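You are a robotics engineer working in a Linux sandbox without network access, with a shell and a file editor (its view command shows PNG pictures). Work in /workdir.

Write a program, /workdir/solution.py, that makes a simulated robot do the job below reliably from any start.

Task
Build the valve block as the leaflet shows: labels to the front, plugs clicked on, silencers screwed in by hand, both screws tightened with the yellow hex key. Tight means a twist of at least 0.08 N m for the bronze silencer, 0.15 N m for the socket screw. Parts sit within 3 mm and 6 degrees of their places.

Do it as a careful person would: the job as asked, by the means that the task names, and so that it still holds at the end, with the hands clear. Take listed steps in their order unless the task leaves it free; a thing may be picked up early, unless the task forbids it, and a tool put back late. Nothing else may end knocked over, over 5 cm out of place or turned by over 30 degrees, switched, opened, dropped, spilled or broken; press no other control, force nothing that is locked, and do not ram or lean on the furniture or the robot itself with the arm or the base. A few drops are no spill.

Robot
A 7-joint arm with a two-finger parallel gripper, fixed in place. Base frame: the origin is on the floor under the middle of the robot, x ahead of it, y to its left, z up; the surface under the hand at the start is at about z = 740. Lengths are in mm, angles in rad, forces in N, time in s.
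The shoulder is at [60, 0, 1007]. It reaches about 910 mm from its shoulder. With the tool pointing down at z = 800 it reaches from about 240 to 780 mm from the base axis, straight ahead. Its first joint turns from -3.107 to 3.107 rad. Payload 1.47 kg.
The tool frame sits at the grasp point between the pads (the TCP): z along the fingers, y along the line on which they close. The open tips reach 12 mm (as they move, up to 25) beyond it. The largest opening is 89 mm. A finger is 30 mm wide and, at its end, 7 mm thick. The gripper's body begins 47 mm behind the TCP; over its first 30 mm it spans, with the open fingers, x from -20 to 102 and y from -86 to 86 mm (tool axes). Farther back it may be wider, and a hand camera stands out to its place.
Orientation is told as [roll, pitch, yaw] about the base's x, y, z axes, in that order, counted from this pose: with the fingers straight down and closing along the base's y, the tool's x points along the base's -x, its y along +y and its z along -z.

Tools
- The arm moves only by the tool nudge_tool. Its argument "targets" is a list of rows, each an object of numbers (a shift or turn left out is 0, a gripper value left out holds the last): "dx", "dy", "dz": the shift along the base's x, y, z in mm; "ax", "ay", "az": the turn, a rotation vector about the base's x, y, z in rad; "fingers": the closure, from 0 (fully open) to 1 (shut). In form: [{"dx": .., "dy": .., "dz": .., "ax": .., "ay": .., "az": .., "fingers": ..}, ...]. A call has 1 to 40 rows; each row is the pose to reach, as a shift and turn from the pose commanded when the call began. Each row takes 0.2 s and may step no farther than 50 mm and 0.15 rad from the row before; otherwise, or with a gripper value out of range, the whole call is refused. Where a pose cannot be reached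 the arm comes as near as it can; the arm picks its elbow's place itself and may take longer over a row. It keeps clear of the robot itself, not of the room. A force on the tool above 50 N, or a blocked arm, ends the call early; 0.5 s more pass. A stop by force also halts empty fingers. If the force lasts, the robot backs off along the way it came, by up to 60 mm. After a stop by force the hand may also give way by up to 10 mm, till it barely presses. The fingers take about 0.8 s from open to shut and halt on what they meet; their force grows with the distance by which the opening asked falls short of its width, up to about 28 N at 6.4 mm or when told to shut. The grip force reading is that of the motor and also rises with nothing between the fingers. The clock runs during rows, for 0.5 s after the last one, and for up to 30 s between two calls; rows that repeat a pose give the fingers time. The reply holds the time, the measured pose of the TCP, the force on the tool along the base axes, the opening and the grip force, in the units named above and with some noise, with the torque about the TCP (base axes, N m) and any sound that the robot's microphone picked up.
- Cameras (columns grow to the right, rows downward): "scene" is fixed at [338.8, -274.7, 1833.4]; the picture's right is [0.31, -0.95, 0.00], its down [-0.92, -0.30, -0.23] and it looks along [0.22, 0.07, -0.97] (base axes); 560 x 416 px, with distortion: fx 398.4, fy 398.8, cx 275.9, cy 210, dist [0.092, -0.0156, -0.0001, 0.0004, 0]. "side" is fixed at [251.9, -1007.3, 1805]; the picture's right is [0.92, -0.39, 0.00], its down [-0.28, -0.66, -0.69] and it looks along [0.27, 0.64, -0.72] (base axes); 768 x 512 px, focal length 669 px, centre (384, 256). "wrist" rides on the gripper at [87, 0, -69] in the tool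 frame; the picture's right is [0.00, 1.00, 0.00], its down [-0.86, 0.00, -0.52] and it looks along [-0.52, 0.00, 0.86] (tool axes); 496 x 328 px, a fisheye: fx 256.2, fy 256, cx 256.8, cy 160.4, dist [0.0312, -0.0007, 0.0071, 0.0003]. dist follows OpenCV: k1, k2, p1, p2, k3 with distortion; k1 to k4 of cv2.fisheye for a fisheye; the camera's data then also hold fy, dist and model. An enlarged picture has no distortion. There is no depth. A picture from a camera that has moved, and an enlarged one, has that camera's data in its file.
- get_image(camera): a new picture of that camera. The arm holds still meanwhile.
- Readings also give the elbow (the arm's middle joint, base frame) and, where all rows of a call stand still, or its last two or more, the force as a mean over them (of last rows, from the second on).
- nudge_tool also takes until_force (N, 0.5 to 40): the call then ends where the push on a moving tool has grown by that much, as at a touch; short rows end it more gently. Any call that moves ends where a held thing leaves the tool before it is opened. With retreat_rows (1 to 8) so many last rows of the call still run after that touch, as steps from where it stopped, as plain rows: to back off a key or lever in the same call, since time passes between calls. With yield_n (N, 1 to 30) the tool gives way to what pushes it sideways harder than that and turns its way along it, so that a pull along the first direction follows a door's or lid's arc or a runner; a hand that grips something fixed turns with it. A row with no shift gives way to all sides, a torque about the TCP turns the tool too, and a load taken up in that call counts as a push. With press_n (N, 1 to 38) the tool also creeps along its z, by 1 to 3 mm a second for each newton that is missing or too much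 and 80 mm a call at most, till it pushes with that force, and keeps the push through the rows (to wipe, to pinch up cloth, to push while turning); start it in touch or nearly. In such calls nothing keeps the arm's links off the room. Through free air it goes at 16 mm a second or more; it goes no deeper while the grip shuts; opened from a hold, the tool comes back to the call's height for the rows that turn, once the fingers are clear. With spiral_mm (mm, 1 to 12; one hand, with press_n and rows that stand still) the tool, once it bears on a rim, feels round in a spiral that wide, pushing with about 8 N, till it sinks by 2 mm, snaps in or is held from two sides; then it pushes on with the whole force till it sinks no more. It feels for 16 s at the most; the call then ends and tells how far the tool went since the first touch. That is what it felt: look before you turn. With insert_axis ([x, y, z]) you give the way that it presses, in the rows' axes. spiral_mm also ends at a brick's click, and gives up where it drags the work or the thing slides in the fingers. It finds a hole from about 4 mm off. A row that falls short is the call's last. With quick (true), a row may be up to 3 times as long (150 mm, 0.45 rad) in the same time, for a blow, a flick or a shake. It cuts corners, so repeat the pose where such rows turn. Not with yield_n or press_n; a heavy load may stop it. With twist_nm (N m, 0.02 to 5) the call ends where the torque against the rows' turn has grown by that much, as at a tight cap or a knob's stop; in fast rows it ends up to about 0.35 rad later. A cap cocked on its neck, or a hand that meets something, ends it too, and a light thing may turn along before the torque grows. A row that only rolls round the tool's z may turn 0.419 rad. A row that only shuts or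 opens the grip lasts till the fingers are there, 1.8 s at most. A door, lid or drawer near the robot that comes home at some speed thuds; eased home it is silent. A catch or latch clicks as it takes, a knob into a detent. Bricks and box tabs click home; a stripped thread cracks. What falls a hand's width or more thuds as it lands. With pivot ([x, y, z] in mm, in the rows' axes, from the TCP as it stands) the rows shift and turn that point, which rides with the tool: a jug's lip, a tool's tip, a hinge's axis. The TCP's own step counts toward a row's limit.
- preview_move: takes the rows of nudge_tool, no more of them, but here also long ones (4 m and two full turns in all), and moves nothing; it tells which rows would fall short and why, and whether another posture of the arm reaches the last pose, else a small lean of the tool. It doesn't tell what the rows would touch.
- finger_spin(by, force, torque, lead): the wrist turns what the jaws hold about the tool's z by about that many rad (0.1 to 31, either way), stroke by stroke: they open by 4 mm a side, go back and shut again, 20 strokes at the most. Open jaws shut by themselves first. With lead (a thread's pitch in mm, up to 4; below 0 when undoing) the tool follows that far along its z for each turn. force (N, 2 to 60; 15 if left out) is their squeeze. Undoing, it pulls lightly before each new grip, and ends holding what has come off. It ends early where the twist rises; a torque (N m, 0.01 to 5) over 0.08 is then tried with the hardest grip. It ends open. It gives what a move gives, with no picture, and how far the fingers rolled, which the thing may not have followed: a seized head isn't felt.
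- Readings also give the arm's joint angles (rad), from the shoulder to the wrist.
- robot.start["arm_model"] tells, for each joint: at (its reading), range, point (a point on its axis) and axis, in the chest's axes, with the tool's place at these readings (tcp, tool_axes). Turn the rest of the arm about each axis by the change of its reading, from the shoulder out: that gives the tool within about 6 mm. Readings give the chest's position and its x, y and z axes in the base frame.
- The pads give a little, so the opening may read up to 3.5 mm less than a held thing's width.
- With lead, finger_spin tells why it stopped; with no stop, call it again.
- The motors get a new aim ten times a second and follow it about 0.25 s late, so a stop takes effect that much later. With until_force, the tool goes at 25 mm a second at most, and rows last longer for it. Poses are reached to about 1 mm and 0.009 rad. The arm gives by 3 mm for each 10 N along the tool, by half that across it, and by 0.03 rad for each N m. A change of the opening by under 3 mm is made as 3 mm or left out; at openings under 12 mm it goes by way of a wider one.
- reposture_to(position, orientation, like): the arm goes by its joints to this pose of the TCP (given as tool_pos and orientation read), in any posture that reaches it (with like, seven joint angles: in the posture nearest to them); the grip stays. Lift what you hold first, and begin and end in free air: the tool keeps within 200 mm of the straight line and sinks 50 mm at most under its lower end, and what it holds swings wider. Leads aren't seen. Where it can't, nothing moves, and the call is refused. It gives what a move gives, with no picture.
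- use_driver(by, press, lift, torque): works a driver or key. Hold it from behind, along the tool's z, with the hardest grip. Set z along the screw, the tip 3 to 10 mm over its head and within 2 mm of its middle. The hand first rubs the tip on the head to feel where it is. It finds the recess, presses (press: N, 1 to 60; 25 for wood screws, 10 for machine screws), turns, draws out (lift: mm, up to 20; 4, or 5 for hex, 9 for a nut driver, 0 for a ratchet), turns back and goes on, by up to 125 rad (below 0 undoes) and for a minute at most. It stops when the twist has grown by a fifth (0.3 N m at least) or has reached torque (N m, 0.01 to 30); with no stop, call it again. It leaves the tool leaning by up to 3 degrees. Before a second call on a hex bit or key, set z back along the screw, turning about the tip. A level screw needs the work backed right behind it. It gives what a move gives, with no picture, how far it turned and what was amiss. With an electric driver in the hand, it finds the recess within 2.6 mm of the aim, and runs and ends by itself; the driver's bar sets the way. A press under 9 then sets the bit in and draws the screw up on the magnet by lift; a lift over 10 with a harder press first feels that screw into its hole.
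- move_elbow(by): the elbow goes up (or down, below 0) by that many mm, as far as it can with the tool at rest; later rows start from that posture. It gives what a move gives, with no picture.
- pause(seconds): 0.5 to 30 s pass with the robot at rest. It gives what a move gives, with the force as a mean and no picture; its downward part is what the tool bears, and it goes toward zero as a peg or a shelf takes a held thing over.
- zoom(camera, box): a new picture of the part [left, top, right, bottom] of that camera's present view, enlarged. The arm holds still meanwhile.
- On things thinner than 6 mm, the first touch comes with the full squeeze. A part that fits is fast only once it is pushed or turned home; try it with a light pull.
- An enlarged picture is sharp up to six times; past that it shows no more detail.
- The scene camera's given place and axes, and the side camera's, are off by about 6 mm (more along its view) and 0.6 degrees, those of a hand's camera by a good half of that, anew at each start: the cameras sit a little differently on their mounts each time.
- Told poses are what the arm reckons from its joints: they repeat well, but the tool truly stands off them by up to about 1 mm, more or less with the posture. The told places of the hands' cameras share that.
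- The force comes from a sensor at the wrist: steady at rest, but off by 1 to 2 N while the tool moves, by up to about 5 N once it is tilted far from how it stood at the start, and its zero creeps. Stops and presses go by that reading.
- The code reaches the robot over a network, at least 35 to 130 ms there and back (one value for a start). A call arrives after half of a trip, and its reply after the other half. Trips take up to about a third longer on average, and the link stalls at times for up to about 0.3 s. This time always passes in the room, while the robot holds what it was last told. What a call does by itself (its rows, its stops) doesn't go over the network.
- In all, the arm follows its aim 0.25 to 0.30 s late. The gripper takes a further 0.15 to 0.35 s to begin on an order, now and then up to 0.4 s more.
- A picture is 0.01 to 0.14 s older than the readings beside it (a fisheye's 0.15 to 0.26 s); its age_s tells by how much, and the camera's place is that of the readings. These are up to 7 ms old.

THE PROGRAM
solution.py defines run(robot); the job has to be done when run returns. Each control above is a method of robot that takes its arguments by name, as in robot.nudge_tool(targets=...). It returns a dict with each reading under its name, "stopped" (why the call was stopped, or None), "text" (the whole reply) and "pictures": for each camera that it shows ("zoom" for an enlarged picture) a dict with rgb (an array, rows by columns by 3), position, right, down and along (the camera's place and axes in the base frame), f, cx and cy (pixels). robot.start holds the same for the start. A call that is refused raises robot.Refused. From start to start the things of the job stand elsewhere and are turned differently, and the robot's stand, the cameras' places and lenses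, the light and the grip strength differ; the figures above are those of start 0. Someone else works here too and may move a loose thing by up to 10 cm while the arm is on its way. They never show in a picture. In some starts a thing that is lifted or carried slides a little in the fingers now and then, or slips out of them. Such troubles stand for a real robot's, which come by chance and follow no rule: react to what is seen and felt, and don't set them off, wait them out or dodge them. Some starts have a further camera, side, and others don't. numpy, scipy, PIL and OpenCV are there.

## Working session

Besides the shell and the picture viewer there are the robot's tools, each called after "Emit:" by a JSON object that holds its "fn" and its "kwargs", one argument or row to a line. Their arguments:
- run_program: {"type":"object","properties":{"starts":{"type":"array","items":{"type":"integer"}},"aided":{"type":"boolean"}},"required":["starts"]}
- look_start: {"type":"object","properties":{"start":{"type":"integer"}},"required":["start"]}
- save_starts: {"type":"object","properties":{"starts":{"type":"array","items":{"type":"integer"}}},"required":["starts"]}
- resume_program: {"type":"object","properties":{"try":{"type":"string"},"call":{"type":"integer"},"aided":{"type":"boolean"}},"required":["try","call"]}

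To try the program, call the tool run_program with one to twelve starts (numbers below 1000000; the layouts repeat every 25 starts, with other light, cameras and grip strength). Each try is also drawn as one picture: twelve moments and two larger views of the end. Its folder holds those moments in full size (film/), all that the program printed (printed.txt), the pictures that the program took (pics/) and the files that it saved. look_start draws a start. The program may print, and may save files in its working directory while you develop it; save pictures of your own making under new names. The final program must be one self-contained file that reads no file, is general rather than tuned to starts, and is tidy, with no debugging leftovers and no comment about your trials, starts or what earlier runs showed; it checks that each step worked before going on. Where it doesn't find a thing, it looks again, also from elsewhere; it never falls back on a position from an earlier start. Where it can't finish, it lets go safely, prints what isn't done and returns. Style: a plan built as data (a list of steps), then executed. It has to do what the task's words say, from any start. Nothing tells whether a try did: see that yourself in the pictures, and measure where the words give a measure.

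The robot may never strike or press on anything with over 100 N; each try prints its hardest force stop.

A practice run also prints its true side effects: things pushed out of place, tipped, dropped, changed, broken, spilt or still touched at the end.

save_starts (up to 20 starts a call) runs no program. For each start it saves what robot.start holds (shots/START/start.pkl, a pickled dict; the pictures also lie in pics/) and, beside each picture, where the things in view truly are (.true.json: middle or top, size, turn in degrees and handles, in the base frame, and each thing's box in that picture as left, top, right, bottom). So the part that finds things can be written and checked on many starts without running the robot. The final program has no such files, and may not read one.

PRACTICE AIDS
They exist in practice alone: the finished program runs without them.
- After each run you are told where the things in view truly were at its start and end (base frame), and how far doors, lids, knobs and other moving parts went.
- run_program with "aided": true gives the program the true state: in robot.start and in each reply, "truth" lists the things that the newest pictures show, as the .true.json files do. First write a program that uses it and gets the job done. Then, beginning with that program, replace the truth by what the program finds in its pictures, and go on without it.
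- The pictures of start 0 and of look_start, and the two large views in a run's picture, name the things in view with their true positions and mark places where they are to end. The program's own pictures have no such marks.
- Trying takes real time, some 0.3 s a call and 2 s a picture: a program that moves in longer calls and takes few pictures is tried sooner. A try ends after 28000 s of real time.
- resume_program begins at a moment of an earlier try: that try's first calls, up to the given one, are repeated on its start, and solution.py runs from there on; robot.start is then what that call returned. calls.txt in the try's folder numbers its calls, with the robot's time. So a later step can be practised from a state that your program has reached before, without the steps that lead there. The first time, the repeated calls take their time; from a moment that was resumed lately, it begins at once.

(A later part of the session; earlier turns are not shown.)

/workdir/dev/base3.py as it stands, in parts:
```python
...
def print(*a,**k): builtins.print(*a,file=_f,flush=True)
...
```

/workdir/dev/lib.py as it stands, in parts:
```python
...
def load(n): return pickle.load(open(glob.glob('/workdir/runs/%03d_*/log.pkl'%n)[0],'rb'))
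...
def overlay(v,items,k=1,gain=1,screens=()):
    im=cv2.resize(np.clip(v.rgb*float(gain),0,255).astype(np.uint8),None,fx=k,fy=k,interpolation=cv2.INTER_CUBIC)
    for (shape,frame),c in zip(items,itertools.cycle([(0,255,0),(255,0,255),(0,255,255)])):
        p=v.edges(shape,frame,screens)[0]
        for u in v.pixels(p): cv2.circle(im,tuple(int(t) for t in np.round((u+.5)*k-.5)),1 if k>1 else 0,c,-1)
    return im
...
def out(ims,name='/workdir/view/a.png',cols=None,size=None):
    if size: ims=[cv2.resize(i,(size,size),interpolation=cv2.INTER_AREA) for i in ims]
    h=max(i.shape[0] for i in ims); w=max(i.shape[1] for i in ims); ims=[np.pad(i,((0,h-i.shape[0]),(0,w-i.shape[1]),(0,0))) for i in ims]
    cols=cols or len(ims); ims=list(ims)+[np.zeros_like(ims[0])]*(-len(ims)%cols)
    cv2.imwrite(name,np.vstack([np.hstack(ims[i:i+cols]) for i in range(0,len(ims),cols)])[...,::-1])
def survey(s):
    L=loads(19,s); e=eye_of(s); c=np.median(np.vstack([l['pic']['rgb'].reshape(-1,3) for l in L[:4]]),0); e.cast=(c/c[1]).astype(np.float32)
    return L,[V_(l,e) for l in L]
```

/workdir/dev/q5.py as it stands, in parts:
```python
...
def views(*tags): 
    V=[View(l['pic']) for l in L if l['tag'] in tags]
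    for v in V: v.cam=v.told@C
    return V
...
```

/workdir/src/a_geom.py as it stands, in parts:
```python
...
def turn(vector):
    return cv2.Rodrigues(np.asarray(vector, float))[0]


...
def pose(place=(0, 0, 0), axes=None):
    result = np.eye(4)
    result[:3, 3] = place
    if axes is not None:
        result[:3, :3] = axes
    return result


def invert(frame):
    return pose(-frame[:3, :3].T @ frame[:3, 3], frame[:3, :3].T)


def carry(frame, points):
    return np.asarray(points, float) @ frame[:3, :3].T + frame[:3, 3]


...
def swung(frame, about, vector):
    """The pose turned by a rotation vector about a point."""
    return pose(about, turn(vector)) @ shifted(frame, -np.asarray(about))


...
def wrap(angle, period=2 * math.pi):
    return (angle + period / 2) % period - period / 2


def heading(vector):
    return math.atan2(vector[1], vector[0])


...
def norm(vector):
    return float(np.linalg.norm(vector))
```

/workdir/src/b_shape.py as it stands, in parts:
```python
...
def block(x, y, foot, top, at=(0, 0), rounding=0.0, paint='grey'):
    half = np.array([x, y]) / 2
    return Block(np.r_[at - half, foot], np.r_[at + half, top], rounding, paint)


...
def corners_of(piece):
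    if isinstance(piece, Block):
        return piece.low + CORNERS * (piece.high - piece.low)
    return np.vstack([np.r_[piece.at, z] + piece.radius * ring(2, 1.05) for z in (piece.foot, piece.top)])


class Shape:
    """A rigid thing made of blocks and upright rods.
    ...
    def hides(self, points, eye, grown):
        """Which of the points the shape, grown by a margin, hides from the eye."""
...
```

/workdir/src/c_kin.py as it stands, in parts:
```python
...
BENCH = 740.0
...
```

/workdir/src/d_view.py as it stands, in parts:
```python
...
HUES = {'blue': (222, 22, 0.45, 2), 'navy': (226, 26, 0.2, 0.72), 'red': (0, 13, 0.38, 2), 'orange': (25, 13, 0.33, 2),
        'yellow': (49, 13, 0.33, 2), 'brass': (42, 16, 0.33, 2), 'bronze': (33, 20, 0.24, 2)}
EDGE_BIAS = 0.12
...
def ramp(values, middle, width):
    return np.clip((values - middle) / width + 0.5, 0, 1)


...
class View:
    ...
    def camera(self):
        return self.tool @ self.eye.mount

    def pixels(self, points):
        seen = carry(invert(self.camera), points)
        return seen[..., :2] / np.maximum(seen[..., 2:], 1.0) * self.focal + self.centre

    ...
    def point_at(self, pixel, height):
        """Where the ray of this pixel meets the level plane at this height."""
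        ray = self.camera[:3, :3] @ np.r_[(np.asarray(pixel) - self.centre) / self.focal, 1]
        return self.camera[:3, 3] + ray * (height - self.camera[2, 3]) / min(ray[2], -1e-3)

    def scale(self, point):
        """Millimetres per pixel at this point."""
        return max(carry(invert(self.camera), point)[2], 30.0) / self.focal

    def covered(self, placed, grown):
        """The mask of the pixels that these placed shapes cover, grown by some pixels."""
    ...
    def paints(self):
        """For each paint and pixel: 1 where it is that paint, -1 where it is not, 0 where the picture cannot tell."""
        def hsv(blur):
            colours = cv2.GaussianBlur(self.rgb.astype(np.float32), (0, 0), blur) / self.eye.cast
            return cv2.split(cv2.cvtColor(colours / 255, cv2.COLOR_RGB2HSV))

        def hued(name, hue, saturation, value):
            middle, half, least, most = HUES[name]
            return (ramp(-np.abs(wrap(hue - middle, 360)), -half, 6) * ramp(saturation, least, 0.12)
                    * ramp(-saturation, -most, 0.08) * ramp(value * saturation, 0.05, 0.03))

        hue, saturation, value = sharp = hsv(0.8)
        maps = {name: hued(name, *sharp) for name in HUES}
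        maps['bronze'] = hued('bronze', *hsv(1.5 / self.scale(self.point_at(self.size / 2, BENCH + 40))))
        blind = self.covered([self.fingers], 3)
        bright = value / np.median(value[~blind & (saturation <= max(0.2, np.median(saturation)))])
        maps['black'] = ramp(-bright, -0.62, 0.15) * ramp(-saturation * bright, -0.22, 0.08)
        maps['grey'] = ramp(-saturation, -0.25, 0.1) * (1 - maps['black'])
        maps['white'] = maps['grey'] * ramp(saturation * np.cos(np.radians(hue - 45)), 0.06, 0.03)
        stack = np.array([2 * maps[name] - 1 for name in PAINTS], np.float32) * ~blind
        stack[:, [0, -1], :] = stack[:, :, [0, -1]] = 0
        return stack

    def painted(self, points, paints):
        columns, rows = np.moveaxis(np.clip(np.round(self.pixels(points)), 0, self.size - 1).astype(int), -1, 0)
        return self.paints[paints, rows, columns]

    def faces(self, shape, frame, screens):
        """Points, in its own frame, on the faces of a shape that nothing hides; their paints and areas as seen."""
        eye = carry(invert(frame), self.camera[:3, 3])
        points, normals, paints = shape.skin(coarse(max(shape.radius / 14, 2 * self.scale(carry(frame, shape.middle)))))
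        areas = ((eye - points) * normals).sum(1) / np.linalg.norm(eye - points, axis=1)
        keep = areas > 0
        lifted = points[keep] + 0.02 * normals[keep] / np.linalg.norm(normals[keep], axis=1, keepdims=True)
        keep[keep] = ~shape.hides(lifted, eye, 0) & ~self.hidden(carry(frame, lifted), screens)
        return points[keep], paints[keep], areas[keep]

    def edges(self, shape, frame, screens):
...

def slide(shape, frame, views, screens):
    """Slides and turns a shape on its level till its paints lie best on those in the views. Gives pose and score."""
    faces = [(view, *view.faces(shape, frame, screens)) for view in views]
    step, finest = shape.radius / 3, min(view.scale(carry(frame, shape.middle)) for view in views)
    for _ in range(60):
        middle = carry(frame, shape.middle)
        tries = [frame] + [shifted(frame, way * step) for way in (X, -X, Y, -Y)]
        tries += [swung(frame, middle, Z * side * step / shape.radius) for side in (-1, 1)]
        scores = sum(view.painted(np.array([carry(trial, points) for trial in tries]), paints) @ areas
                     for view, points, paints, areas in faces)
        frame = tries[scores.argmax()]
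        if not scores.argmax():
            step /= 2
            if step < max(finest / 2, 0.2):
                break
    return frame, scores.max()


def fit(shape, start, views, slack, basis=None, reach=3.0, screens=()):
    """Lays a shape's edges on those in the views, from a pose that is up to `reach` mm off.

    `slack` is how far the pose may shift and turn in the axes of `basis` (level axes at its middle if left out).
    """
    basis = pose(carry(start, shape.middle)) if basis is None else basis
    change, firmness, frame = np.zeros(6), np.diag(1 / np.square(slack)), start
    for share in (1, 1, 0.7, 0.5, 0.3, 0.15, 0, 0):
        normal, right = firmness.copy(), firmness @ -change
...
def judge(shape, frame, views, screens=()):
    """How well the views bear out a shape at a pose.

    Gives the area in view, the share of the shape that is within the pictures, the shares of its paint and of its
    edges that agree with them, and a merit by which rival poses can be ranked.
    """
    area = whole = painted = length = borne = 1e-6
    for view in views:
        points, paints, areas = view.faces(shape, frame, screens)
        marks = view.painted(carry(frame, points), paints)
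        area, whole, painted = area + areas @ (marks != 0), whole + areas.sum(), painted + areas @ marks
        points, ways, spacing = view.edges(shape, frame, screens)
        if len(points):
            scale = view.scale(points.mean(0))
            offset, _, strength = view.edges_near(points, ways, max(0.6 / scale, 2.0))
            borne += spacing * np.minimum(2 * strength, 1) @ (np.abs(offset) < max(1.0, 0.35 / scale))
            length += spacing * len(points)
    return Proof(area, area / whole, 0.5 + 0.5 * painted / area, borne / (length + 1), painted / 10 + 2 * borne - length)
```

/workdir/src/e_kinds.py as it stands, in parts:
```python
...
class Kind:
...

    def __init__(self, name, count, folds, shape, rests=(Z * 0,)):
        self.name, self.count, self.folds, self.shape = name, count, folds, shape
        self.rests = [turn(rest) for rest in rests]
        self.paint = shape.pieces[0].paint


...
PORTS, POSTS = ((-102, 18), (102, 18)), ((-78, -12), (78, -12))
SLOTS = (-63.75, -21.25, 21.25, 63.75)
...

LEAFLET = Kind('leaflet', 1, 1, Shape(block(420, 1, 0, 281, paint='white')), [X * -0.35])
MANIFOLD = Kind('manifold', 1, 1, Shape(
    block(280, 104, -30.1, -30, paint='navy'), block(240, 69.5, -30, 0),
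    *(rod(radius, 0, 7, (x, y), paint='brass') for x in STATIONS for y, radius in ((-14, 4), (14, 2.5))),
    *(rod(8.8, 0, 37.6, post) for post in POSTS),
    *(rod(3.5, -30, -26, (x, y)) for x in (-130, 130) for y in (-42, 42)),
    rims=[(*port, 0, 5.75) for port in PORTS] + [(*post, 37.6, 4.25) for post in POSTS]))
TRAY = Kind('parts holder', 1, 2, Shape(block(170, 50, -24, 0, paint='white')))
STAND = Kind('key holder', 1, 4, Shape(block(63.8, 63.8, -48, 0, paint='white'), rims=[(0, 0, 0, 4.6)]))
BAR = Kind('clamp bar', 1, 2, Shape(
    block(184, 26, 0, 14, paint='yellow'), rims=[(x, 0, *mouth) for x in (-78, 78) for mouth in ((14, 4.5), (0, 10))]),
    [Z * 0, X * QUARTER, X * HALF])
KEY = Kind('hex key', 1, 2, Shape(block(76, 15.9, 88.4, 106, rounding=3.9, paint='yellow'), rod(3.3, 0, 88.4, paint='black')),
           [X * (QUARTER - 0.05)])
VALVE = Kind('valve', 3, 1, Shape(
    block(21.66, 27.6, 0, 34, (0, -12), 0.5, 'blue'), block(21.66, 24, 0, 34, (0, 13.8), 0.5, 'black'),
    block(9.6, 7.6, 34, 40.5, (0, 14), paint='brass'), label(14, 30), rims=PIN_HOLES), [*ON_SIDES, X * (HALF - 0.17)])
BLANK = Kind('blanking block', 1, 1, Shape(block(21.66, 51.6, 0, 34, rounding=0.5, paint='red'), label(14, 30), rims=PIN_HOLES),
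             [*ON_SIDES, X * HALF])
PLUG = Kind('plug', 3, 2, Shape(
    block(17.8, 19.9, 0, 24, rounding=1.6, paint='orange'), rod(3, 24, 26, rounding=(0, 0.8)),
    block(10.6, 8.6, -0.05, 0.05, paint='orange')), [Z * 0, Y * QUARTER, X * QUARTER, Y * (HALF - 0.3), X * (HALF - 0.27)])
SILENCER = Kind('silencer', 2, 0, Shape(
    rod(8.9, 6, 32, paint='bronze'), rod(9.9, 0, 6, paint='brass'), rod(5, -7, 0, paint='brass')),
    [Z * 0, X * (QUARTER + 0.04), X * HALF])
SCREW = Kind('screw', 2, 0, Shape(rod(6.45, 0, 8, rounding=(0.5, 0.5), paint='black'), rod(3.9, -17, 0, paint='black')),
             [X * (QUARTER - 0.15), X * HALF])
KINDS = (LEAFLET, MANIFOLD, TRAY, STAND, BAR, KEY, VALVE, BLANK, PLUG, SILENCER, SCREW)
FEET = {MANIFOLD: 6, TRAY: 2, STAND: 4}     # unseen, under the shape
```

View /workdir/view/a.png

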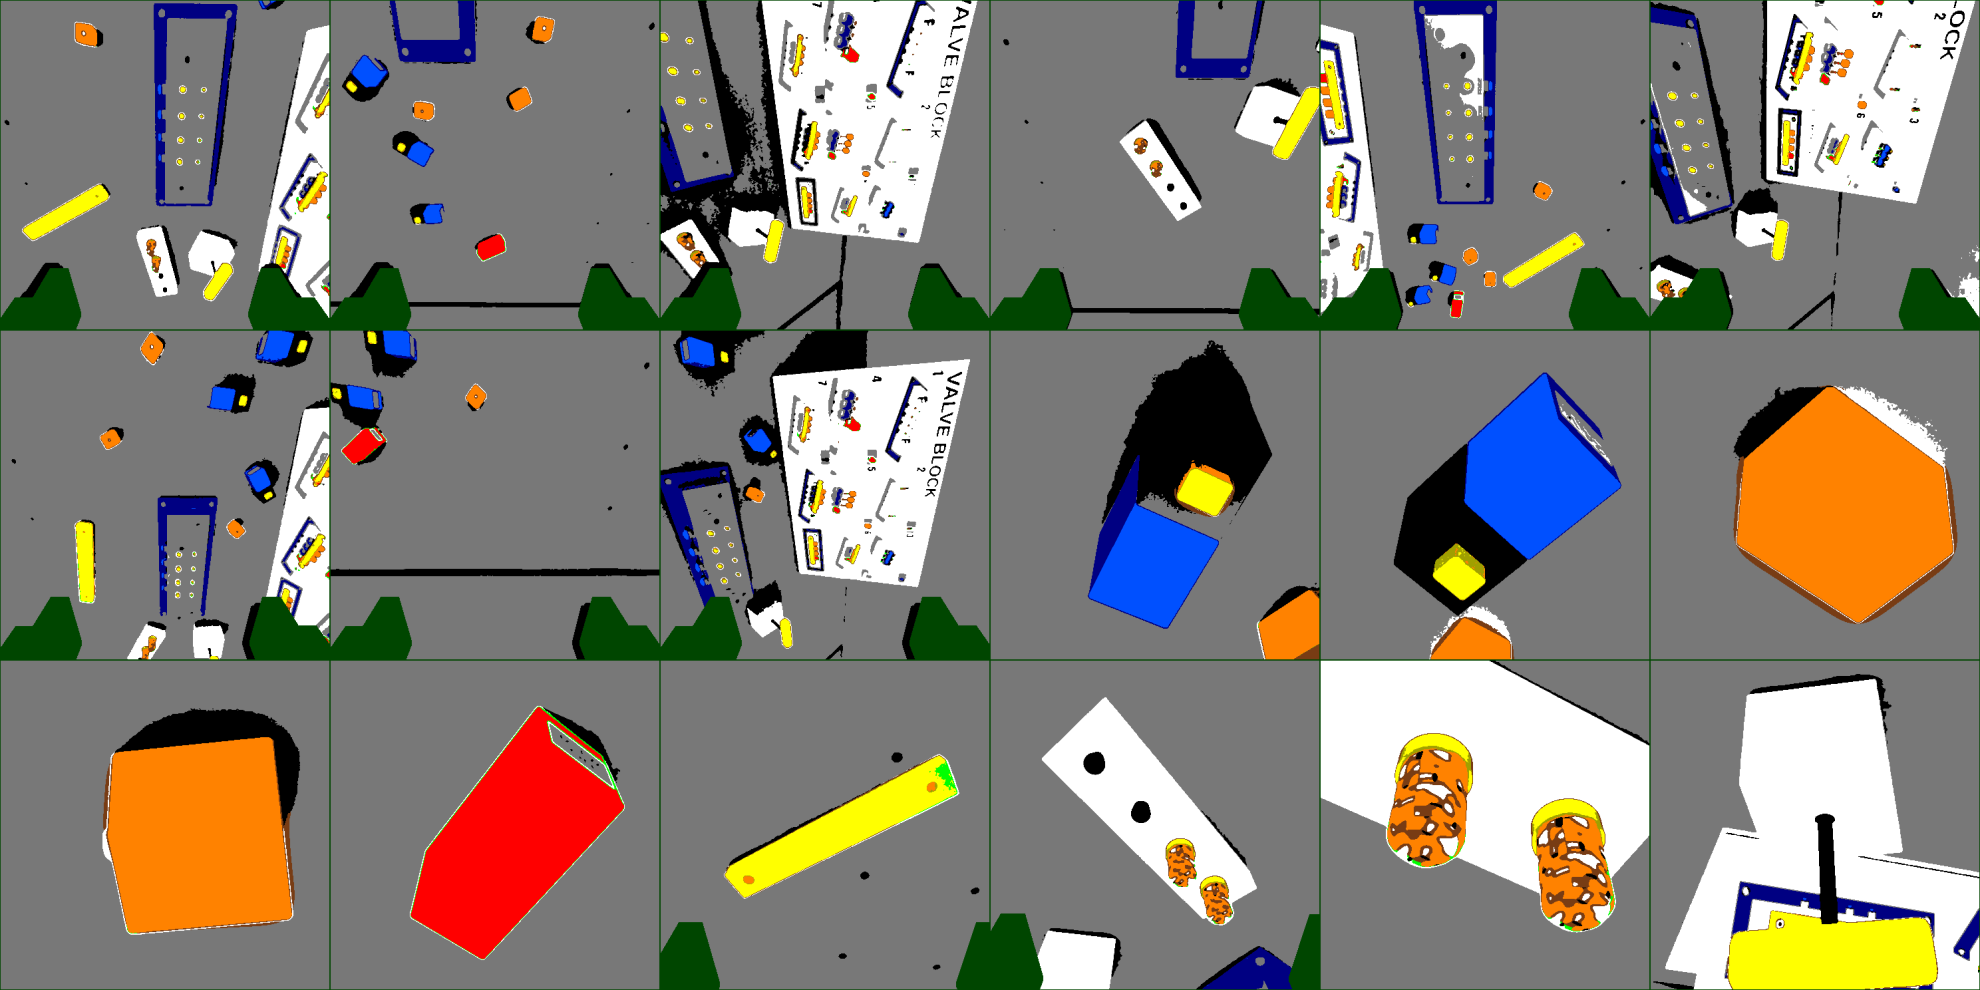

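```bash
cd /workdir; python - <<'E'
s=open('/workdir/src/d_view.py').read()
s=s.replace("'yellow': (49, 13, 0.33, 2), 'brass': (42, 16, 0.33, 2)","'yellow': (53, 17, 0.3, 2), 'brass': (47, 21, 0.3, 2)")
s=s.replace("""        maps['black'] = ramp(-bright, -0.62, 0.15) * ramp(-saturation * bright, -0.22, 0.08)
        maps['grey'] = ramp(-saturation, -0.25, 0.1) * (1 - maps['black'])
        maps['white'] = maps['grey'] * ramp(saturation * np.cos(np.radians(hue - 45)), 0.06, 0.03)
""","""        maps['black'] = ramp(-bright, -0.62, 0.4) * ramp(-saturation * bright, -0.2, 0.08)
        maps['grey'] = ramp(-saturation, -0.28, 0.1)
        maps['white'] = maps['grey'] * ramp(saturation * np.cos(np.radians(hue - 45)), 0.06, 0.03) * ramp(bright, 0.5, 0.1)
""")
open('/workdir/src/d_view.py','w').write(s)
s=open('/workdir/src/e_kinds.py').read()
s=s.replace('''    def __init__(self, name, count, folds, shape, rests=(Z * 0,)):
        self.name, self.count, self.folds, self.shape = name, count, folds, shape
        self.rests = [turn(rest) for rest in rests]
        self.paint = shape.pieces[0].paint
''','''    def __init__(self, name, count, folds, shape, rests=(Z * 0,), feet=0.0):
        self.name, self.count, self.folds, self.shape, self.feet = name, count, folds, shape, feet
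        self.rests = [turn(rest) for rest in rests]
        self.paint, self.heart = shape.pieces[0].paint, corners_of(shape.pieces[0]).mean(0)

    def standing(self, axes, spot, floor):
        """The pose with these axes that rests on a floor with its heart over a spot."""
        place = spot - axes @ self.heart
        return pose((*place[:2], floor + self.feet - (self.shape.hull @ axes[2]).min()), axes)

    def headings(self, axes, count=12):
        """These axes turned about the vertical in steps, leaving out those that look the same."""
        steps = count if abs(axes[2, 2]) < 0.999 else count // self.folds if self.folds else 1
        return [turn(Z * 2 * math.pi * step / count) @ axes for step in range(steps)]

    def like(self, frame, model):
        """Of the poses that look the same as this one, the nearest to a model."""
        angle = heading((invert(frame) @ model)[:, 0])
        return frame @ pose(axes=turn(Z * (angle - wrap(angle, 2 * math.pi / self.folds) if self.folds else angle)))

    def gap(self, frame, other):
        """The farthest that any point lies from its like at the other pose."""
        return np.linalg.norm(carry(self.like(frame, other), self.shape.hull) - carry(other, self.shape.hull), axis=1).max()
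''')
s=s.replace("[(*post, 37.6, 4.25) for post in POSTS]))","[(*post, 37.6, 4.25) for post in POSTS]), feet=5.9)")
s=s.replace("Shape(block(170, 50, -24, 0, paint='white')))","Shape(block(170, 50, -25, 0, paint='white')), feet=1)")
s=s.replace("rims=[(0, 0, 0, 4.6)]))","rims=[(0, 0, 0, 4.6)]), feet=4)")
s=s.replace("FEET = {MANIFOLD: 6, TRAY: 2, STAND: 4}     # unseen, under the shape\n","")
open('/workdir/src/e_kinds.py','w').write(s)
E
cat > src/f_world.py <<'E'
# ---------------------------------------------------------------- finding things

RESTING = (5, 5, 0.2, 0.003, 0.003, 0.2)     # the slack of a thing on a level surface
Guess = namedtuple('Guess', 'kind pose proof')


class Thing:
    def __init__(self, kind, frame):
        self.kind, self.shape, self.pose = kind, kind.shape, frame
        self.fixed = False      # it is mounted, and no longer looked for
        self.views = []         # those that showed it where it is now

    @property
    def middle(self):
        return carry(self.pose, self.shape.middle)


def sound(proof):
    return proof.shown > 0.5 and proof.paint > 0.62 and proof.edges > 0.45 and proof.paint + proof.edges > 1.3


def guesses(kind, starts, views, screens, most=4):
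    """The distinct poses to which the best of these starts settle, the likeliest first."""
    slid, distinct = sorted((slide(kind.shape, start, views, screens) for start in starts), key=lambda pair: -pair[1]), []
    for frame, score in slid:
        if score > max(0, 0.7 * slid[0][1]) and len(distinct) < most and all(kind.gap(frame, other) > 6 for other in distinct):
            distinct.append(frame)
    found = []
    for frame in distinct:
        reach = max(2.0, 4 * min(view.scale(frame[:3, 3]) for view in views), kind.shape.radius / 25)
        frame = fit(kind.shape, frame, views, RESTING, reach=reach, screens=screens)
        found.append(Guess(kind, frame, judge(kind.shape, frame, views, screens)))
    return sorted(found, key=lambda guess: -guess.proof.merit)


class World:
    """The things whose places are known. The one in the hand is not among them."""

    def __init__(self):
        self.things = []

    def of(self, kind):
        return [thing for thing in self.things if thing.kind is kind]

    def besides(self, *things):
        return [thing for thing in self.things if thing not in things]

    def berths(self, kind):
        """The poses at which holders take a thing of this kind."""
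        if kind is KEY:
            return [stand.pose @ pose(Z * -44) for stand in self.of(STAND)]
        return [tray.pose @ pose(X * slot) for tray in self.of(TRAY) for slot in SLOTS if not kind.folds]

    def blobs(self, kind, view):
        """The middles of the patches of a kind's paint that no known thing accounts for."""
        known = [thing for thing in self.things if thing.kind.paint == kind.paint or thing.kind not in (MANIFOLD, TRAY, STAND)]
        mask = (view.paints[PAINTS.index(kind.paint)] > 0.3) & ~view.covered(known, 3)
        _, _, stats, middles = cv2.connectedComponentsWithStats(mask.astype(np.uint8))
        smallest = np.prod(np.sort(np.ptp(corners_of(kind.shape.pieces[0]), axis=0))[1:]) / 6
        return [middle for middle, area in zip(middles[1:], stats[1:, cv2.CC_STAT_AREA])
                if area * view.scale(view.point_at(middle, BENCH + 20)) ** 2 > smallest]

    def starts(self, kind, view, pixel):
        """Poses from which to try a kind on a patch of its paint: in a holder near it, or resting on a surface."""
        for berth in self.berths(kind):
            heart = carry(berth, kind.heart)
            if norm(view.pixels(heart) - pixel) * view.scale(heart) < 25:
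                yield from (pose(berth[:3, 3], axes) for axes in kind.headings(np.eye(3)))
        for axes in (axes for rest in kind.rests for axes in kind.headings(rest)):
            height = carry(kind.standing(axes, np.zeros(3), BENCH), kind.heart)[2]
            yield kind.standing(axes, view.point_at(pixel, height), BENCH)

    def notice(self, views, kinds):
        """Adds the things of these kinds that the views show and that are not known yet. Tells whether it did."""
        found = []
        for kind, view in itertools.product(kinds, views):
            for pixel in self.blobs(kind, view):
                found += [(guess, view) for guess in guesses(kind, self.starts(kind, view, pixel), [view], self.things)[:1]]
        added = False
        for guess, view in sorted(found, key=lambda pair: -pair[0].proof.merit):
            proof = judge(guess.kind.shape, guess.pose, [view], self.things)
            if sound(proof) and proof.area > 0.7 * guess.proof.area and len(self.of(guess.kind)) < guess.kind.count:
                self.things.append(Thing(guess.kind, guess.pose))
                self.things[-1].views, added = [view], True
        return added


E
cat > dev/r6.py <<'E'
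exec(open('/workdir/dev/lib.py').read())
import json
NAME={'air valve':VALVE,'blanking block':BLANK,'clamp bar':BAR,'indicator plug':PLUG,'bronze silencer':SILENCER,'socket screw':SCREW}
for s in map(int,sys.argv[1:]):
    L,V=survey(s); W=World(); 
    for kinds,vs in (([LEAFLET],[V[8]]),([MANIFOLD],V[2:6]),([TRAY,STAND],V[2:6]),(KINDS[4:],V[2:6]),(KINDS[4:],V[2:6])):
        t=time.time(); W.notice(vs,[k for k in kinds if len(W.of(k))<k.count]); print(round(time.time()-t,1),end=' ')
    print()
    T=json.load(open(f'shots/{s}/pics/000_scene.true.json'))['things']
    for th in W.things:
        p=judge(th.shape,th.pose,th.views,W.besides(th))
        c=[t for t in T if NAME.get(t['name']) is th.kind]
        e=min(c,key=lambda t:norm(th.middle-t['centre'])) if c else None
        print(s,th.kind.name,th.middle.round(),round(math.degrees(heading(th.pose[:,0]))),round(th.pose[2,2],2),np.round(p,2),e and ((th.middle-e['centre']).round(),e['yaw'],e['tilt']))
    out([overlay(v,[(t.shape,t.pose) for t in W.things]) for v in V[2:6]+V[8:]])
E
python dev/r6.py 2
```

```text
0.1 0.6 0.6 9.2 0.0 
2 manifold [642.  14. 780.] 89 1.0 [26039.41     1.       0.97     0.69  3414.09] None
2 parts holder [ 597. -259.  753.] 102 1.0 [6702.17    1.      0.97    0.9  1202.56] None
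2 key holder [ 701. -223.  768.] 68 1.0 [4601.72    1.      0.99    0.95  932.56] None
2 clamp bar [ 419. -141.  747.] 29 1.0 [5306.52    1.      1.      0.95 1162.65] (array([ 4., -5., -0.]), 30.0, 0)
2 valve [689. 383. 760.] -84 1.0 [2111.98    1.      0.87    0.9   635.45] (array([ 6., -9.,  0.]), -85.0, 0)
2 valve [691. 268. 760.] -124 1.0 [1677.34    1.      0.9     0.87  566.42] (array([ 3., -8.,  0.]), -123.0, 0)
2 valve [741. 174. 760.] -50 1.0 [1686.13    1.      0.87    0.79  464.28] (array([ 2., -8.,  0.]), -49.0, 0)
2 blanking block [570. 459. 757.] -61 1.0 [1935.33    1.      0.91    0.87  463.1 ] (array([ 4., -8., -0.]), 120.0, 0)
2 hex key [ 698. -223.  801.] 69 1.0 [1499.7     1.      0.93    0.92  310.44] None
2 plug [525. 199. 749.] 85 -0.0 [141.33   1.     0.91   0.84  72.01] (array([ 0., -7., -0.]), 28.0, 90)
2 plug [530. 198. 750.] 117 0.0 [378.51   1.     0.99   0.95  56.95] (array([ 5., -8.,  1.]), 28.0, 90)
2 plug [533. 196. 750.] 126 -0.0 [553.8    0.91   0.95   0.9  100.79] (array([  8., -10.,   1.]), 28.0, 90)
2 silencer [ 592. -243.  778.] -2 1.0 [558.88   1.     0.8    0.82 152.67] (array([  4., -11.,   0.]), -77.0, 0)
2 silencer [ 581. -200.  779.] -81 1.0 [469.52   1.     0.8    0.81 143.64] (array([ 3., -9.,  1.]), -77.0, 0)
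2 screw [763. 173. 746.] 158 0.15 [180.33   1.     0.99   0.8   88.21] (array([166., 446., -15.]), -77.0, 0)
2 screw [ 599. -280.  761.] 146 1.0 [144.55   1.     0.79   0.99  81.35] (array([ 2., -7.,  0.]), -77.0, 0)
```

```bash
cd /workdir; cat > dev/r7.py <<'E'
exec(open('/workdir/dev/lib.py').read())
ims=[]
for s in range(12):
    L,V=survey(s); W=World(); v=V[8]
    for px in W.blobs(LEAFLET,v):
        G=guesses(LEAFLET,W.starts(LEAFLET,v,px),[v],[])
        for g in G[:2]: print(s,px.round(),g.pose[:3,3].round(),round(math.degrees(heading(g.pose[:,0]))),np.round(g.proof,2))
    ims.append(overlay(v,[(LEAFLET.shape,G[0].pose)],2))
out(ims[:8],cols=4,size=400)
E
python dev/r7.py
```

```text
0 [307. 306.] [ 896. -247.  740.] -83 [93847.97     1.       0.84     0.27  5520.92]
0 [307. 306.] [ 949. -168.  740.] 138 [  602.92     1.       0.93     0.23 -1073.01]
1 [314. 163.] [867. -56. 740.] -97 [109980.33      1.        0.84      0.25   7027.17]
1 [314. 163.] [854. -98. 740.] -82 [102836.66      1.        0.85      0.38   6822.9 ]
2 [312. 161.] [849. -69. 740.] -85 [102485.12      0.97      0.86      0.44   7180.15]
2 [312. 161.] [851. -85. 740.] -84 [103925.27      1.        0.84      0.36   6780.77]
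3 [305. 155.] [839. -36. 740.] -91 [97742.34     0.9      0.86     0.28  6666.2 ]
3 [305. 155.] [ 853. -110.  740.] -69 [92980.13     1.       0.85     0.29  5599.17]
4 [300. 242.] [939. -93. 740.] -125 [108812.59      1.        0.84      0.26   6691.31]
4 [300. 242.] [941. -76. 740.] -131 [104809.37      1.        0.83      0.26   6155.32]
5 [316. 200.] [ 861. -125.  740.] -81 [100429.99      1.        0.83      0.28   5790.3 ]
5 [316. 200.] [986. -47. 740.] -120 [107950.38      0.99      0.79      0.21   5550.88]
6 [294. 284.] [ 838. -185.  740.] -107 [108929.22      1.        0.86      0.38   7537.28]
6 [294. 284.] [ 935. -136.  740.] -139 [104976.47      1.        0.85      0.26   6578.7 ]
7 [320.  95.] [968. 153. 740.] -176 [12004.36     0.99     0.86     0.15  -350.01]
7 [320.  95.] [1011.  -60.  740.] 3 [7796.95    0.99    0.83    0.19 -621.22]
8 [301. 213.] [920. -97. 740.] -108 [112502.63      1.        0.83      0.28   6899.99]
8 [301. 213.] [ 848. -138.  740.] -79 [97655.31     1.       0.85     0.31  6244.96]
9 [322. 135.] [866.  29. 740.] -86 [83243.89     0.76     0.88     0.47  6220.34]
9 [322. 135.] [920.  42. 740.] -110 [90822.35     0.85     0.85     0.16  5709.65]
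9 [488. 381.] [ 4731. -2427.   740.] 151 [4865.89    0.91    0.71    0.   -851.  ]
9 [488. 381.] [ 4685. -2480.   740.] -28 [2158.01    0.78    0.74    0.   -886.89]
9 [479. 437.] [ 9622. -6660.   740.] 65 [107954.5       1.        0.89      0.     6531.76]
9 [479. 437.] [ 9744. -6682.   740.] -150 [102523.59      1.        0.9       0.     6206.87]
10 [283. 295.] [ 821. -221.  740.] -93 [98908.06     1.       0.87     0.33  6771.46]
10 [283. 295.] [ 819. -235.  740.] -93 [98020.13     1.       0.85     0.39  6468.27]
11 [313. 154.] [877. -94. 740.] -77 [100573.46      0.99      0.84      0.29   6410.77]
11 [313. 154.] [979.  30. 740.] -130 [94134.05     0.98     0.83     0.26  5464.62]
```

View /workdir/view/a.png

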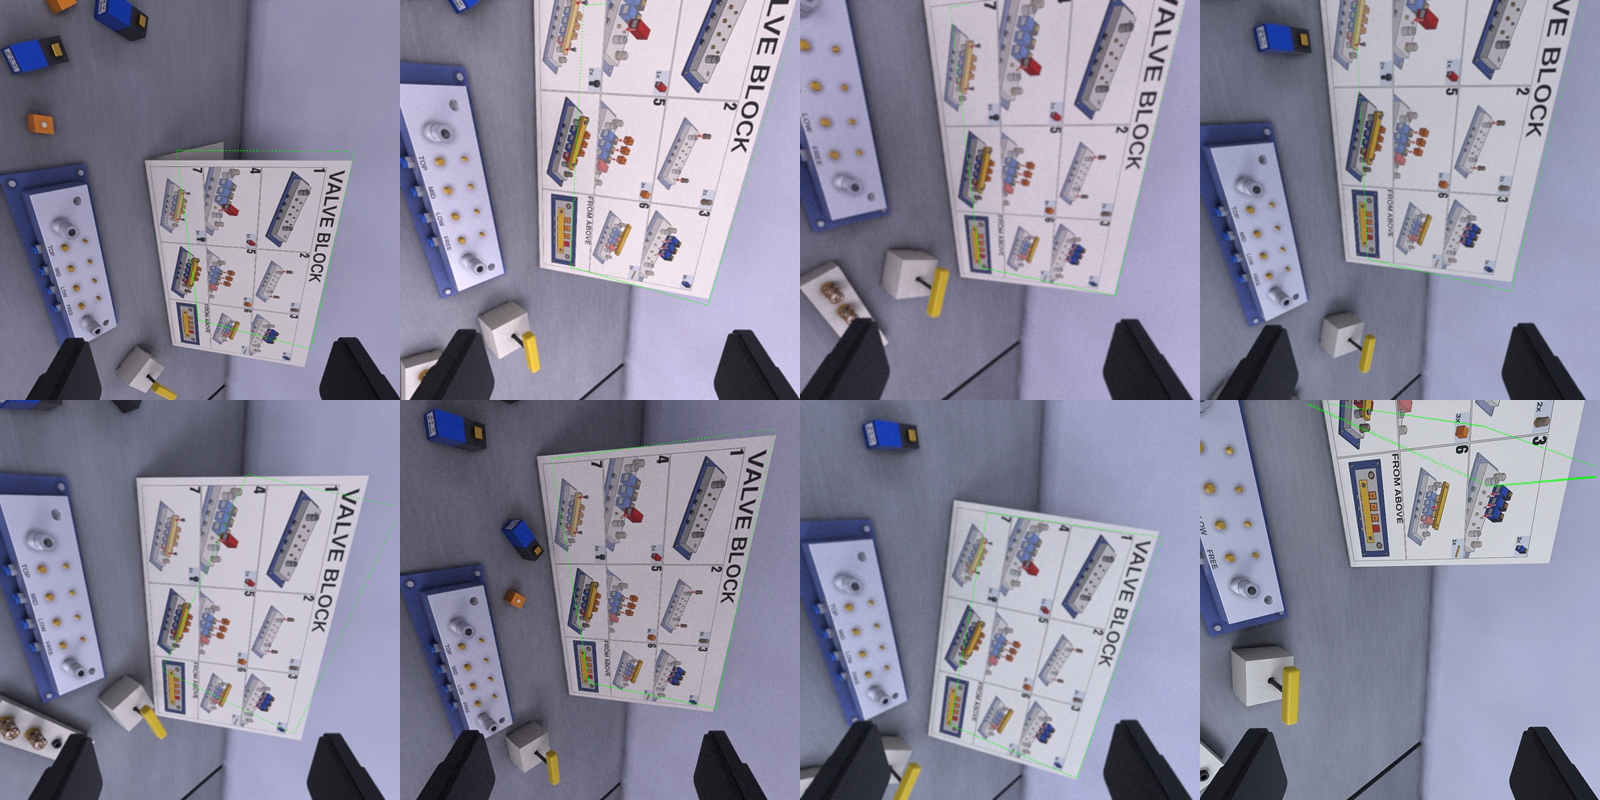

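```bash
cd /workdir; python - <<'E'
s=open('/workdir/src/d_view.py').read()
s=s.replace('''    def faces(self, shape, frame, screens):
        """Points, in its own frame, on the faces of a shape that nothing hides; their paints and areas as seen."""''','''    def faces(self, shape, frame, screens):
        """The part of a shape's skin that faces the camera and that nothing hides."""''')
s=s.replace('''        areas = ((eye - points) * normals).sum(1) / np.linalg.norm(eye - points, axis=1)
        keep = areas > 0
''','''        keep = ((eye - points) * normals).sum(1) > 0
''')
s=s.replace('''        return points[keep], paints[keep], areas[keep]
''','''        return points[keep], normals[keep], paints[keep]
''')
s=s.replace('''    def painted(self, points, paints):
        columns, rows = np.moveaxis(np.clip(np.round(self.pixels(points)), 0, self.size - 1).astype(int), -1, 0)
        return self.paints[paints, rows, columns]
''','''    def painted(self, frames, points, normals, paints):
        """For a shape's skin at each of some poses: how its points' paints agree, and the solid angles they fill."""
        frames = invert(self.camera) @ np.asarray(frames)
        axes = frames[:, :3, :3].transpose(0, 2, 1)
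        seen = points @ axes + frames[:, None, :3, 3]
        pixels = seen[..., :2] / np.maximum(seen[..., 2:], 1.0) * self.focal + self.centre
        columns, rows = np.moveaxis(np.clip(np.round(pixels), 0, self.size - 1).astype(int), -1, 0)
        filled = np.maximum(-(seen * (normals @ axes)).sum(-1), 0) / np.square(seen).sum(-1) ** 1.5
        return self.paints[paints, rows, columns], filled
''')
s=s.replace('''    faces = [(view, *view.faces(shape, frame, screens)) for view in views]''','''    faces = [(view, view.faces(shape, frame, screens)) for view in views]''')
s=s.replace('''        scores = sum(view.painted(np.array([carry(trial, points) for trial in tries]), paints) @ areas
                     for view, points, paints, areas in faces)''','''        scores = sum(np.multiply(*view.painted(tries, *skin)).sum(1) for view, skin in faces)''')
s=s.replace('''        points, paints, areas = view.faces(shape, frame, screens)
        marks = view.painted(carry(frame, points), paints)
''','''        (marks,), (filled,) = view.painted([frame], *view.faces(shape, frame, screens))
        areas = filled * norm(carry(frame, shape.middle) - view.camera[:3, 3]) ** 2
''')
open('/workdir/src/d_view.py','w').write(s)
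E
cat > dev/r8.py <<'E'
exec(open('/workdir/dev/lib.py').read())
# corners read from the montage (496 px tiles)
C={0:[(180,199),(437,199),(378,454),(199,429)],4:[(169,95),(457,95),(374,421),(193,390)],5:[(171,69),(466,44),(387,386),(210,365)],6:[(190,125),(445,163),(345,469),(160,416)],8:[(139,93),(448,55),(384,395),(207,380)],10:[(145,171),(421,177),(356,460),(183,428)]}
for s,c in C.items():
    L,V=survey(s); v=V[8]
    def res(x):
        F=pose((x[0],x[1],740),turn(Z*x[2])@turn(X*-x[3]))
        return (v.pixels(carry(F,[(-210,0,0),(-210,0,x[4]),(210,0,x[4]),(210,0,0)]))-c).ravel()
    r=least_squares(res,[800,-100,-1.57,.35,281]); print(s,r.x.round(2),r.fun.round())
E
python dev/r8.py
```

```text
0 [ 800.38 -255.09   -1.56    0.59  319.53] [-2. -2.  2.  3. -3. -2.  3.  0.]
4 [ 793.54 -149.75   -1.6     0.52  304.14] [ 0.  2.  1. -0. -1. -0. -1. -2.]
5 [ 819.4  -125.4    -1.51    0.53  299.52] [ 0. -0. -0. -0.  0.  0. -0.  0.]
6 [ 775.13 -172.19   -1.82    0.51  303.84] [-1.  1.  1.  1. -2. -0.  0. -3.]
8 [ 791.92 -146.59   -1.42    0.53  302.16] [-0.  1.  0.  0. -0. -0. -1. -2.]
10 [ 759.28 -225.48   -1.56    0.52  304.76] [-0.  0.  0.  0. -0. -0. -1. -1.]
```

```bash
cd /workdir; sed -i "s/block(420, 1, 0, 281, paint='white')), \[X \* -0.35\]/block(420, 1, 0, 303, paint='white')), [X * -0.523]/" src/e_kinds.py; python dev/r7.py
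```

```text
0 [307. 306.] [ 813. -258.  740.] -88 [105275.7       1.        0.84      0.72   7955.63]
0 [307. 306.] [ 851. -170.  740.] -118 [114764.16      1.        0.78      0.16   5346.27]
1 [314. 163.] [805. -85. 740.] -81 [105646.98      0.97      0.82      0.26   6195.31]
1 [314. 163.] [792. -61. 740.] -84 [100295.26      0.92      0.81      0.3    5814.76]
2 [312. 161.] [800. -68. 740.] -87 [105414.86      0.96      0.86      0.68   8060.52]
2 [312. 161.] [798. -44. 740.] -87 [99383.51     0.91     0.85     0.58  7185.47]
3 [305. 155.] [817. -70. 740.] -79 [100906.34      0.93      0.83      0.25   6169.65]
3 [305. 155.] [783. -41. 740.] -91 [98421.86     0.9      0.82     0.35  6066.58]
4 [300. 242.] [ 793. -149.  740.] -92 [109069.85      1.        0.88      0.94   9605.79]
4 [300. 242.] [ 793. -149.  740.] -92 [109070.98      1.        0.88      0.92   9479.61]
5 [316. 200.] [ 818. -125.  740.] -86 [109454.67      1.        0.87      0.71   8612.38]
5 [316. 200.] [ 817. -125.  740.] -86 [109439.21      1.        0.87      0.71   8610.71]
6 [294. 284.] [ 775. -181.  740.] -104 [110302.54      1.        0.85      0.77   8495.65]
6 [294. 284.] [ 775. -169.  740.] -106 [110586.84      1.        0.87      0.61   8457.19]
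7 [320.  95.] [790. 150. 740.] -84 [53861.79     0.49     0.85     1.    4411.67]
7 [320.  95.] [819. 171. 740.] -96 [57055.34     0.52     0.8      0.3   3163.82]
8 [301. 213.] [ 791. -145.  740.] -82 [106589.08      1.        0.86      0.95   9079.06]
8 [301. 213.] [ 791. -145.  740.] -82 [106591.61      1.        0.86      0.94   9031.17]
9 [322. 135.] [811.  69. 740.] -98 [82968.13     0.75     0.85     1.    6703.04]
9 [322. 135.] [850.  74. 740.] -110 [90452.66     0.82     0.83     0.28  5522.48]
9 [488. 381.] [ 4609. -2400.   740.] -98 [82231.34     0.78     0.62     0.     678.26]
9 [488. 381.] [ 4658. -2385.   740.] -129 [90349.2      0.8      0.61     0.     562.06]
9 [479. 437.] [ 9564. -6557.   740.] -131 [111591.04      1.        0.89      0.     6680.11]
9 [479. 437.] [ 9566. -6554.   740.] -134 [111043.57      1.        0.9       0.     6677.8 ]
10 [283. 295.] [ 757. -225.  740.] -89 [104489.58      1.        0.85      0.64   7836.32]
10 [283. 295.] [ 758. -220.  741.] -89 [104469.97      1.        0.86      0.4    7276.18]
11 [313. 154.] [809. -45. 741.] -87 [99467.36     0.9      0.81     0.72  6729.67]
11 [313. 154.] [821. -87. 740.] -77 [104574.08      0.97      0.82      0.23   6143.57]
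```

```bash
cd /workdir; python - <<'E'
s=open('/workdir/src/d_view.py').read()
a=s.index("def slide("); b=s.index("def fit(")
s=s[:a]+'''def slide(shape, frame, views, screens):
    """Slides and turns a shape on its level till its paints lie best on those in the views. Gives pose and score."""
    faces = [(view, view.faces(shape, frame, screens)) for view in views]
    step, finest = shape.radius / 3, min(view.scale(carry(frame, shape.middle)) for view in views)
    for _ in range(80):
        middle = carry(frame, shape.middle)
        tries = np.repeat([swung(frame, middle, Z * side * step / shape.radius) for side in (0, -1, 1)], 9, axis=0)
        tries[:, :2, 3] += step * np.array(list(itertools.product((0, -1, 1), repeat=2)) * 3)
        scores = sum(np.multiply(*view.painted(tries, *skin)).sum(1) for view, skin in faces)
        frame = tries[scores.argmax()]
        if not scores.argmax():
            step /= 2
            if step < max(finest / 2, 0.2):
                break
    return frame, scores.max()


'''+s[b:]
s=s.replace("        frames = invert(self.camera) @ np.asarray(frames)\n","        frames = invert(self.camera) @ np.asarray(frames)\n")
open('/workdir/src/d_view.py','w').write(s)
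s=open('/workdir/src/f_world.py').read()
s=s.replace("""        frame = fit(kind.shape, frame, views, RESTING""","""        frame = fit(kind.shape, slide(kind.shape, frame, views, screens)[0], views, RESTING""")
open('/workdir/src/f_world.py','w').write(s)
E
time python dev/r7.py
```

```text
0 [307. 306.] [ 813. -258.  740.] -88 [105274.68      1.        0.84      0.72   7946.76]
0 [307. 306.] [ 813. -258.  740.] -88 [105253.81      1.        0.84      0.68   7869.21]
1 [314. 163.] [811. -46. 740.] -95 [105710.98      0.95      0.82      0.42   6689.04]
1 [314. 163.] [804. -19. 740.] -101 [101433.16      0.92      0.82      0.42   6272.74]
2 [312. 161.] [800. -68. 740.] -87 [105404.97      0.96      0.86      0.74   8127.38]
2 [312. 161.] [800. -68. 740.] -87 [105404.05      0.96      0.86      0.74   8127.33]
3 [305. 155.] [784. -20. 741.] -91 [93856.55     0.86     0.86     0.59  6875.09]
3 [305. 155.] [817. -70. 740.] -79 [100906.34      0.93      0.83      0.25   6169.65]
4 [300. 242.] [ 793. -149.  740.] -92 [109068.39      1.        0.88      0.95   9541.97]
4 [300. 242.] [ 793. -149.  740.] -92 [109066.99      1.        0.87      0.94   9443.17]
5 [316. 200.] [ 817. -125.  740.] -86 [109441.27      1.        0.87      0.7    8603.21]
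5 [316. 200.] [ 817. -125.  740.] -86 [109439.66      1.        0.87      0.7    8602.77]
6 [294. 284.] [ 775. -169.  740.] -106 [110586.84      1.        0.87      0.61   8457.19]
6 [294. 284.] [ 774. -181.  740.] -104 [110295.89      1.        0.85      0.77   8449.49]
7 [320.  95.] [790. 150. 740.] -84 [53861.79     0.49     0.85     1.    4411.67]
7 [320.  95.] [790. 149. 740.] -84 [53860.       0.49     0.85     1.    4411.56]
8 [301. 213.] [ 791. -145.  740.] -82 [106590.32      1.        0.86      0.95   9079.11]
8 [301. 213.] [ 791. -145.  740.] -82 [106591.42      1.        0.86      0.93   9007.19]
9 [322. 135.] [811.  69. 740.] -98 [82968.13     0.75     0.85     1.    6703.04]
9 [322. 135.] [811.  69. 740.] -98 [82968.12     0.75     0.85     1.    6694.75]
9 [488. 381.] [ 4314. -2325.   740.] 73 [98821.74     0.96     0.6      0.     418.53]
9 [488. 381.] [ 4290. -2332.   740.] 67 [101410.37      0.97      0.59      0.      405.51]
9 [479. 437.] [ 5536. -3659.   740.] -126 [113072.69      1.        0.78      0.     4396.42]
9 [479. 437.] [ 5127. -3442.   740.] -127 [112721.4       1.        0.75      0.     3762.49]
10 [283. 295.] [ 757. -225.  740.] -89 [104484.92      1.        0.85      0.66   7953.74]
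10 [283. 295.] [ 758. -225.  740.] -89 [104490.54      1.        0.86      0.64   7908.35]
11 [313. 154.] [803. -42. 740.] -85 [95844.69     0.88     0.83     0.94  7268.62]
11 [313. 154.] [803. -34. 740.] -85 [94542.32     0.86     0.85     0.79  7129.75]
real	0m4.298s
user	0m4.366s
sys	0m0.128s
```

```bash
cd /workdir; python - <<'E'
s=open('/workdir/src/d_view.py').read()
s=s.replace("""        maps['white'] = maps['grey'] * ramp(saturation * np.cos(np.radians(hue - 45)), 0.06, 0.03) * ramp(bright, 0.5, 0.1)
""","""        warm = ramp(saturation * np.cos(np.radians(hue - 45)), 0.06, 0.03)
        maps['white'] = 0.45 + (warm - 0.45) * maps['grey'] * ramp(bright, 0.5, 0.1)     # colours may be print on it
""")
open('/workdir/src/d_view.py','w').write(s)
E
time python dev/r7.py
```

```text
0 [307. 306.] [ 813. -257.  740.] -88 [105281.47      1.        0.87      0.71   8576.64]
0 [307. 306.] [ 813. -257.  740.] -88 [105252.32      1.        0.87      0.72   8540.85]
1 [314. 163.] [787. -28. 740.] -96 [99741.28     0.91     0.85     0.66  7313.23]
1 [314. 163.] [804. -19. 740.] -101 [101421.03      0.92      0.87      0.43   7296.2 ]
2 [312. 161.] [800. -68. 740.] -87 [105409.42      0.96      0.89      0.69   8657.14]
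3 [305. 155.] [784. -20. 741.] -91 [93864.11     0.86     0.89     0.59  7499.11]
3 [305. 155.] [784. -20. 741.] -91 [93862.21     0.86     0.89     0.59  7498.99]
4 [300. 242.] [ 793. -149.  740.] -92 [109070.2       1.        0.9       0.93  10058.12]
4 [300. 242.] [ 793. -149.  740.] -92 [109067.44      1.        0.9       0.95  10026.52]
5 [316. 200.] [ 818. -125.  740.] -86 [109441.65      1.        0.89      0.71   9248.02]
5 [316. 200.] [ 817. -125.  740.] -86 [109450.46      1.        0.9       0.68   9204.64]
6 [293. 284.] [ 775. -181.  740.] -104 [110302.43      1.        0.88      0.77   9153.58]
6 [293. 284.] [ 775. -169.  740.] -106 [110587.31      1.        0.89      0.58   8831.79]
7 [320.  95.] [790. 149. 740.] -84 [53859.94     0.49     0.88     1.    4785.18]
7 [320.  95.] [790. 149. 740.] -84 [53853.12     0.49     0.88     1.    4784.68]
8 [301. 213.] [ 791. -145.  740.] -82 [106584.26      1.        0.89      0.97   9702.87]
8 [301. 213.] [ 791. -145.  740.] -82 [106589.6       1.        0.89      0.95   9654.46]
9 [322. 135.] [811.  69. 740.] -98 [82967.48     0.75     0.89     1.    7292.3 ]
9 [322. 135.] [819.  70. 740.] -101 [85447.35     0.78     0.9      0.46  6778.43]
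9 [488. 381.] [ 4314. -2325.   740.] 73 [98821.74     0.96     0.6      0.     418.53]
9 [488. 381.] [ 4290. -2332.   740.] 67 [101410.37      0.97      0.59      0.      405.51]
9 [479. 437.] [ 5536. -3659.   740.] -126 [113072.69      1.        0.78      0.     4396.42]
9 [479. 437.] [ 5127. -3442.   740.] -127 [112721.4       1.        0.75      0.     3762.49]
10 [283. 295.] [ 758. -225.  740.] -89 [104495.73      1.        0.88      0.64   8413.39]
10 [283. 295.] [ 757. -225.  740.] -89 [104484.17      1.        0.88      0.66   8409.69]
11 [313. 154.] [804. -50. 740.] -85 [98626.84     0.9      0.88     1.    8610.63]
11 [313. 154.] [804. -49. 740.] -85 [98267.52     0.9      0.88     1.    8528.17]
real	0m4.332s
user	0m4.361s
sys	0m0.152s
```

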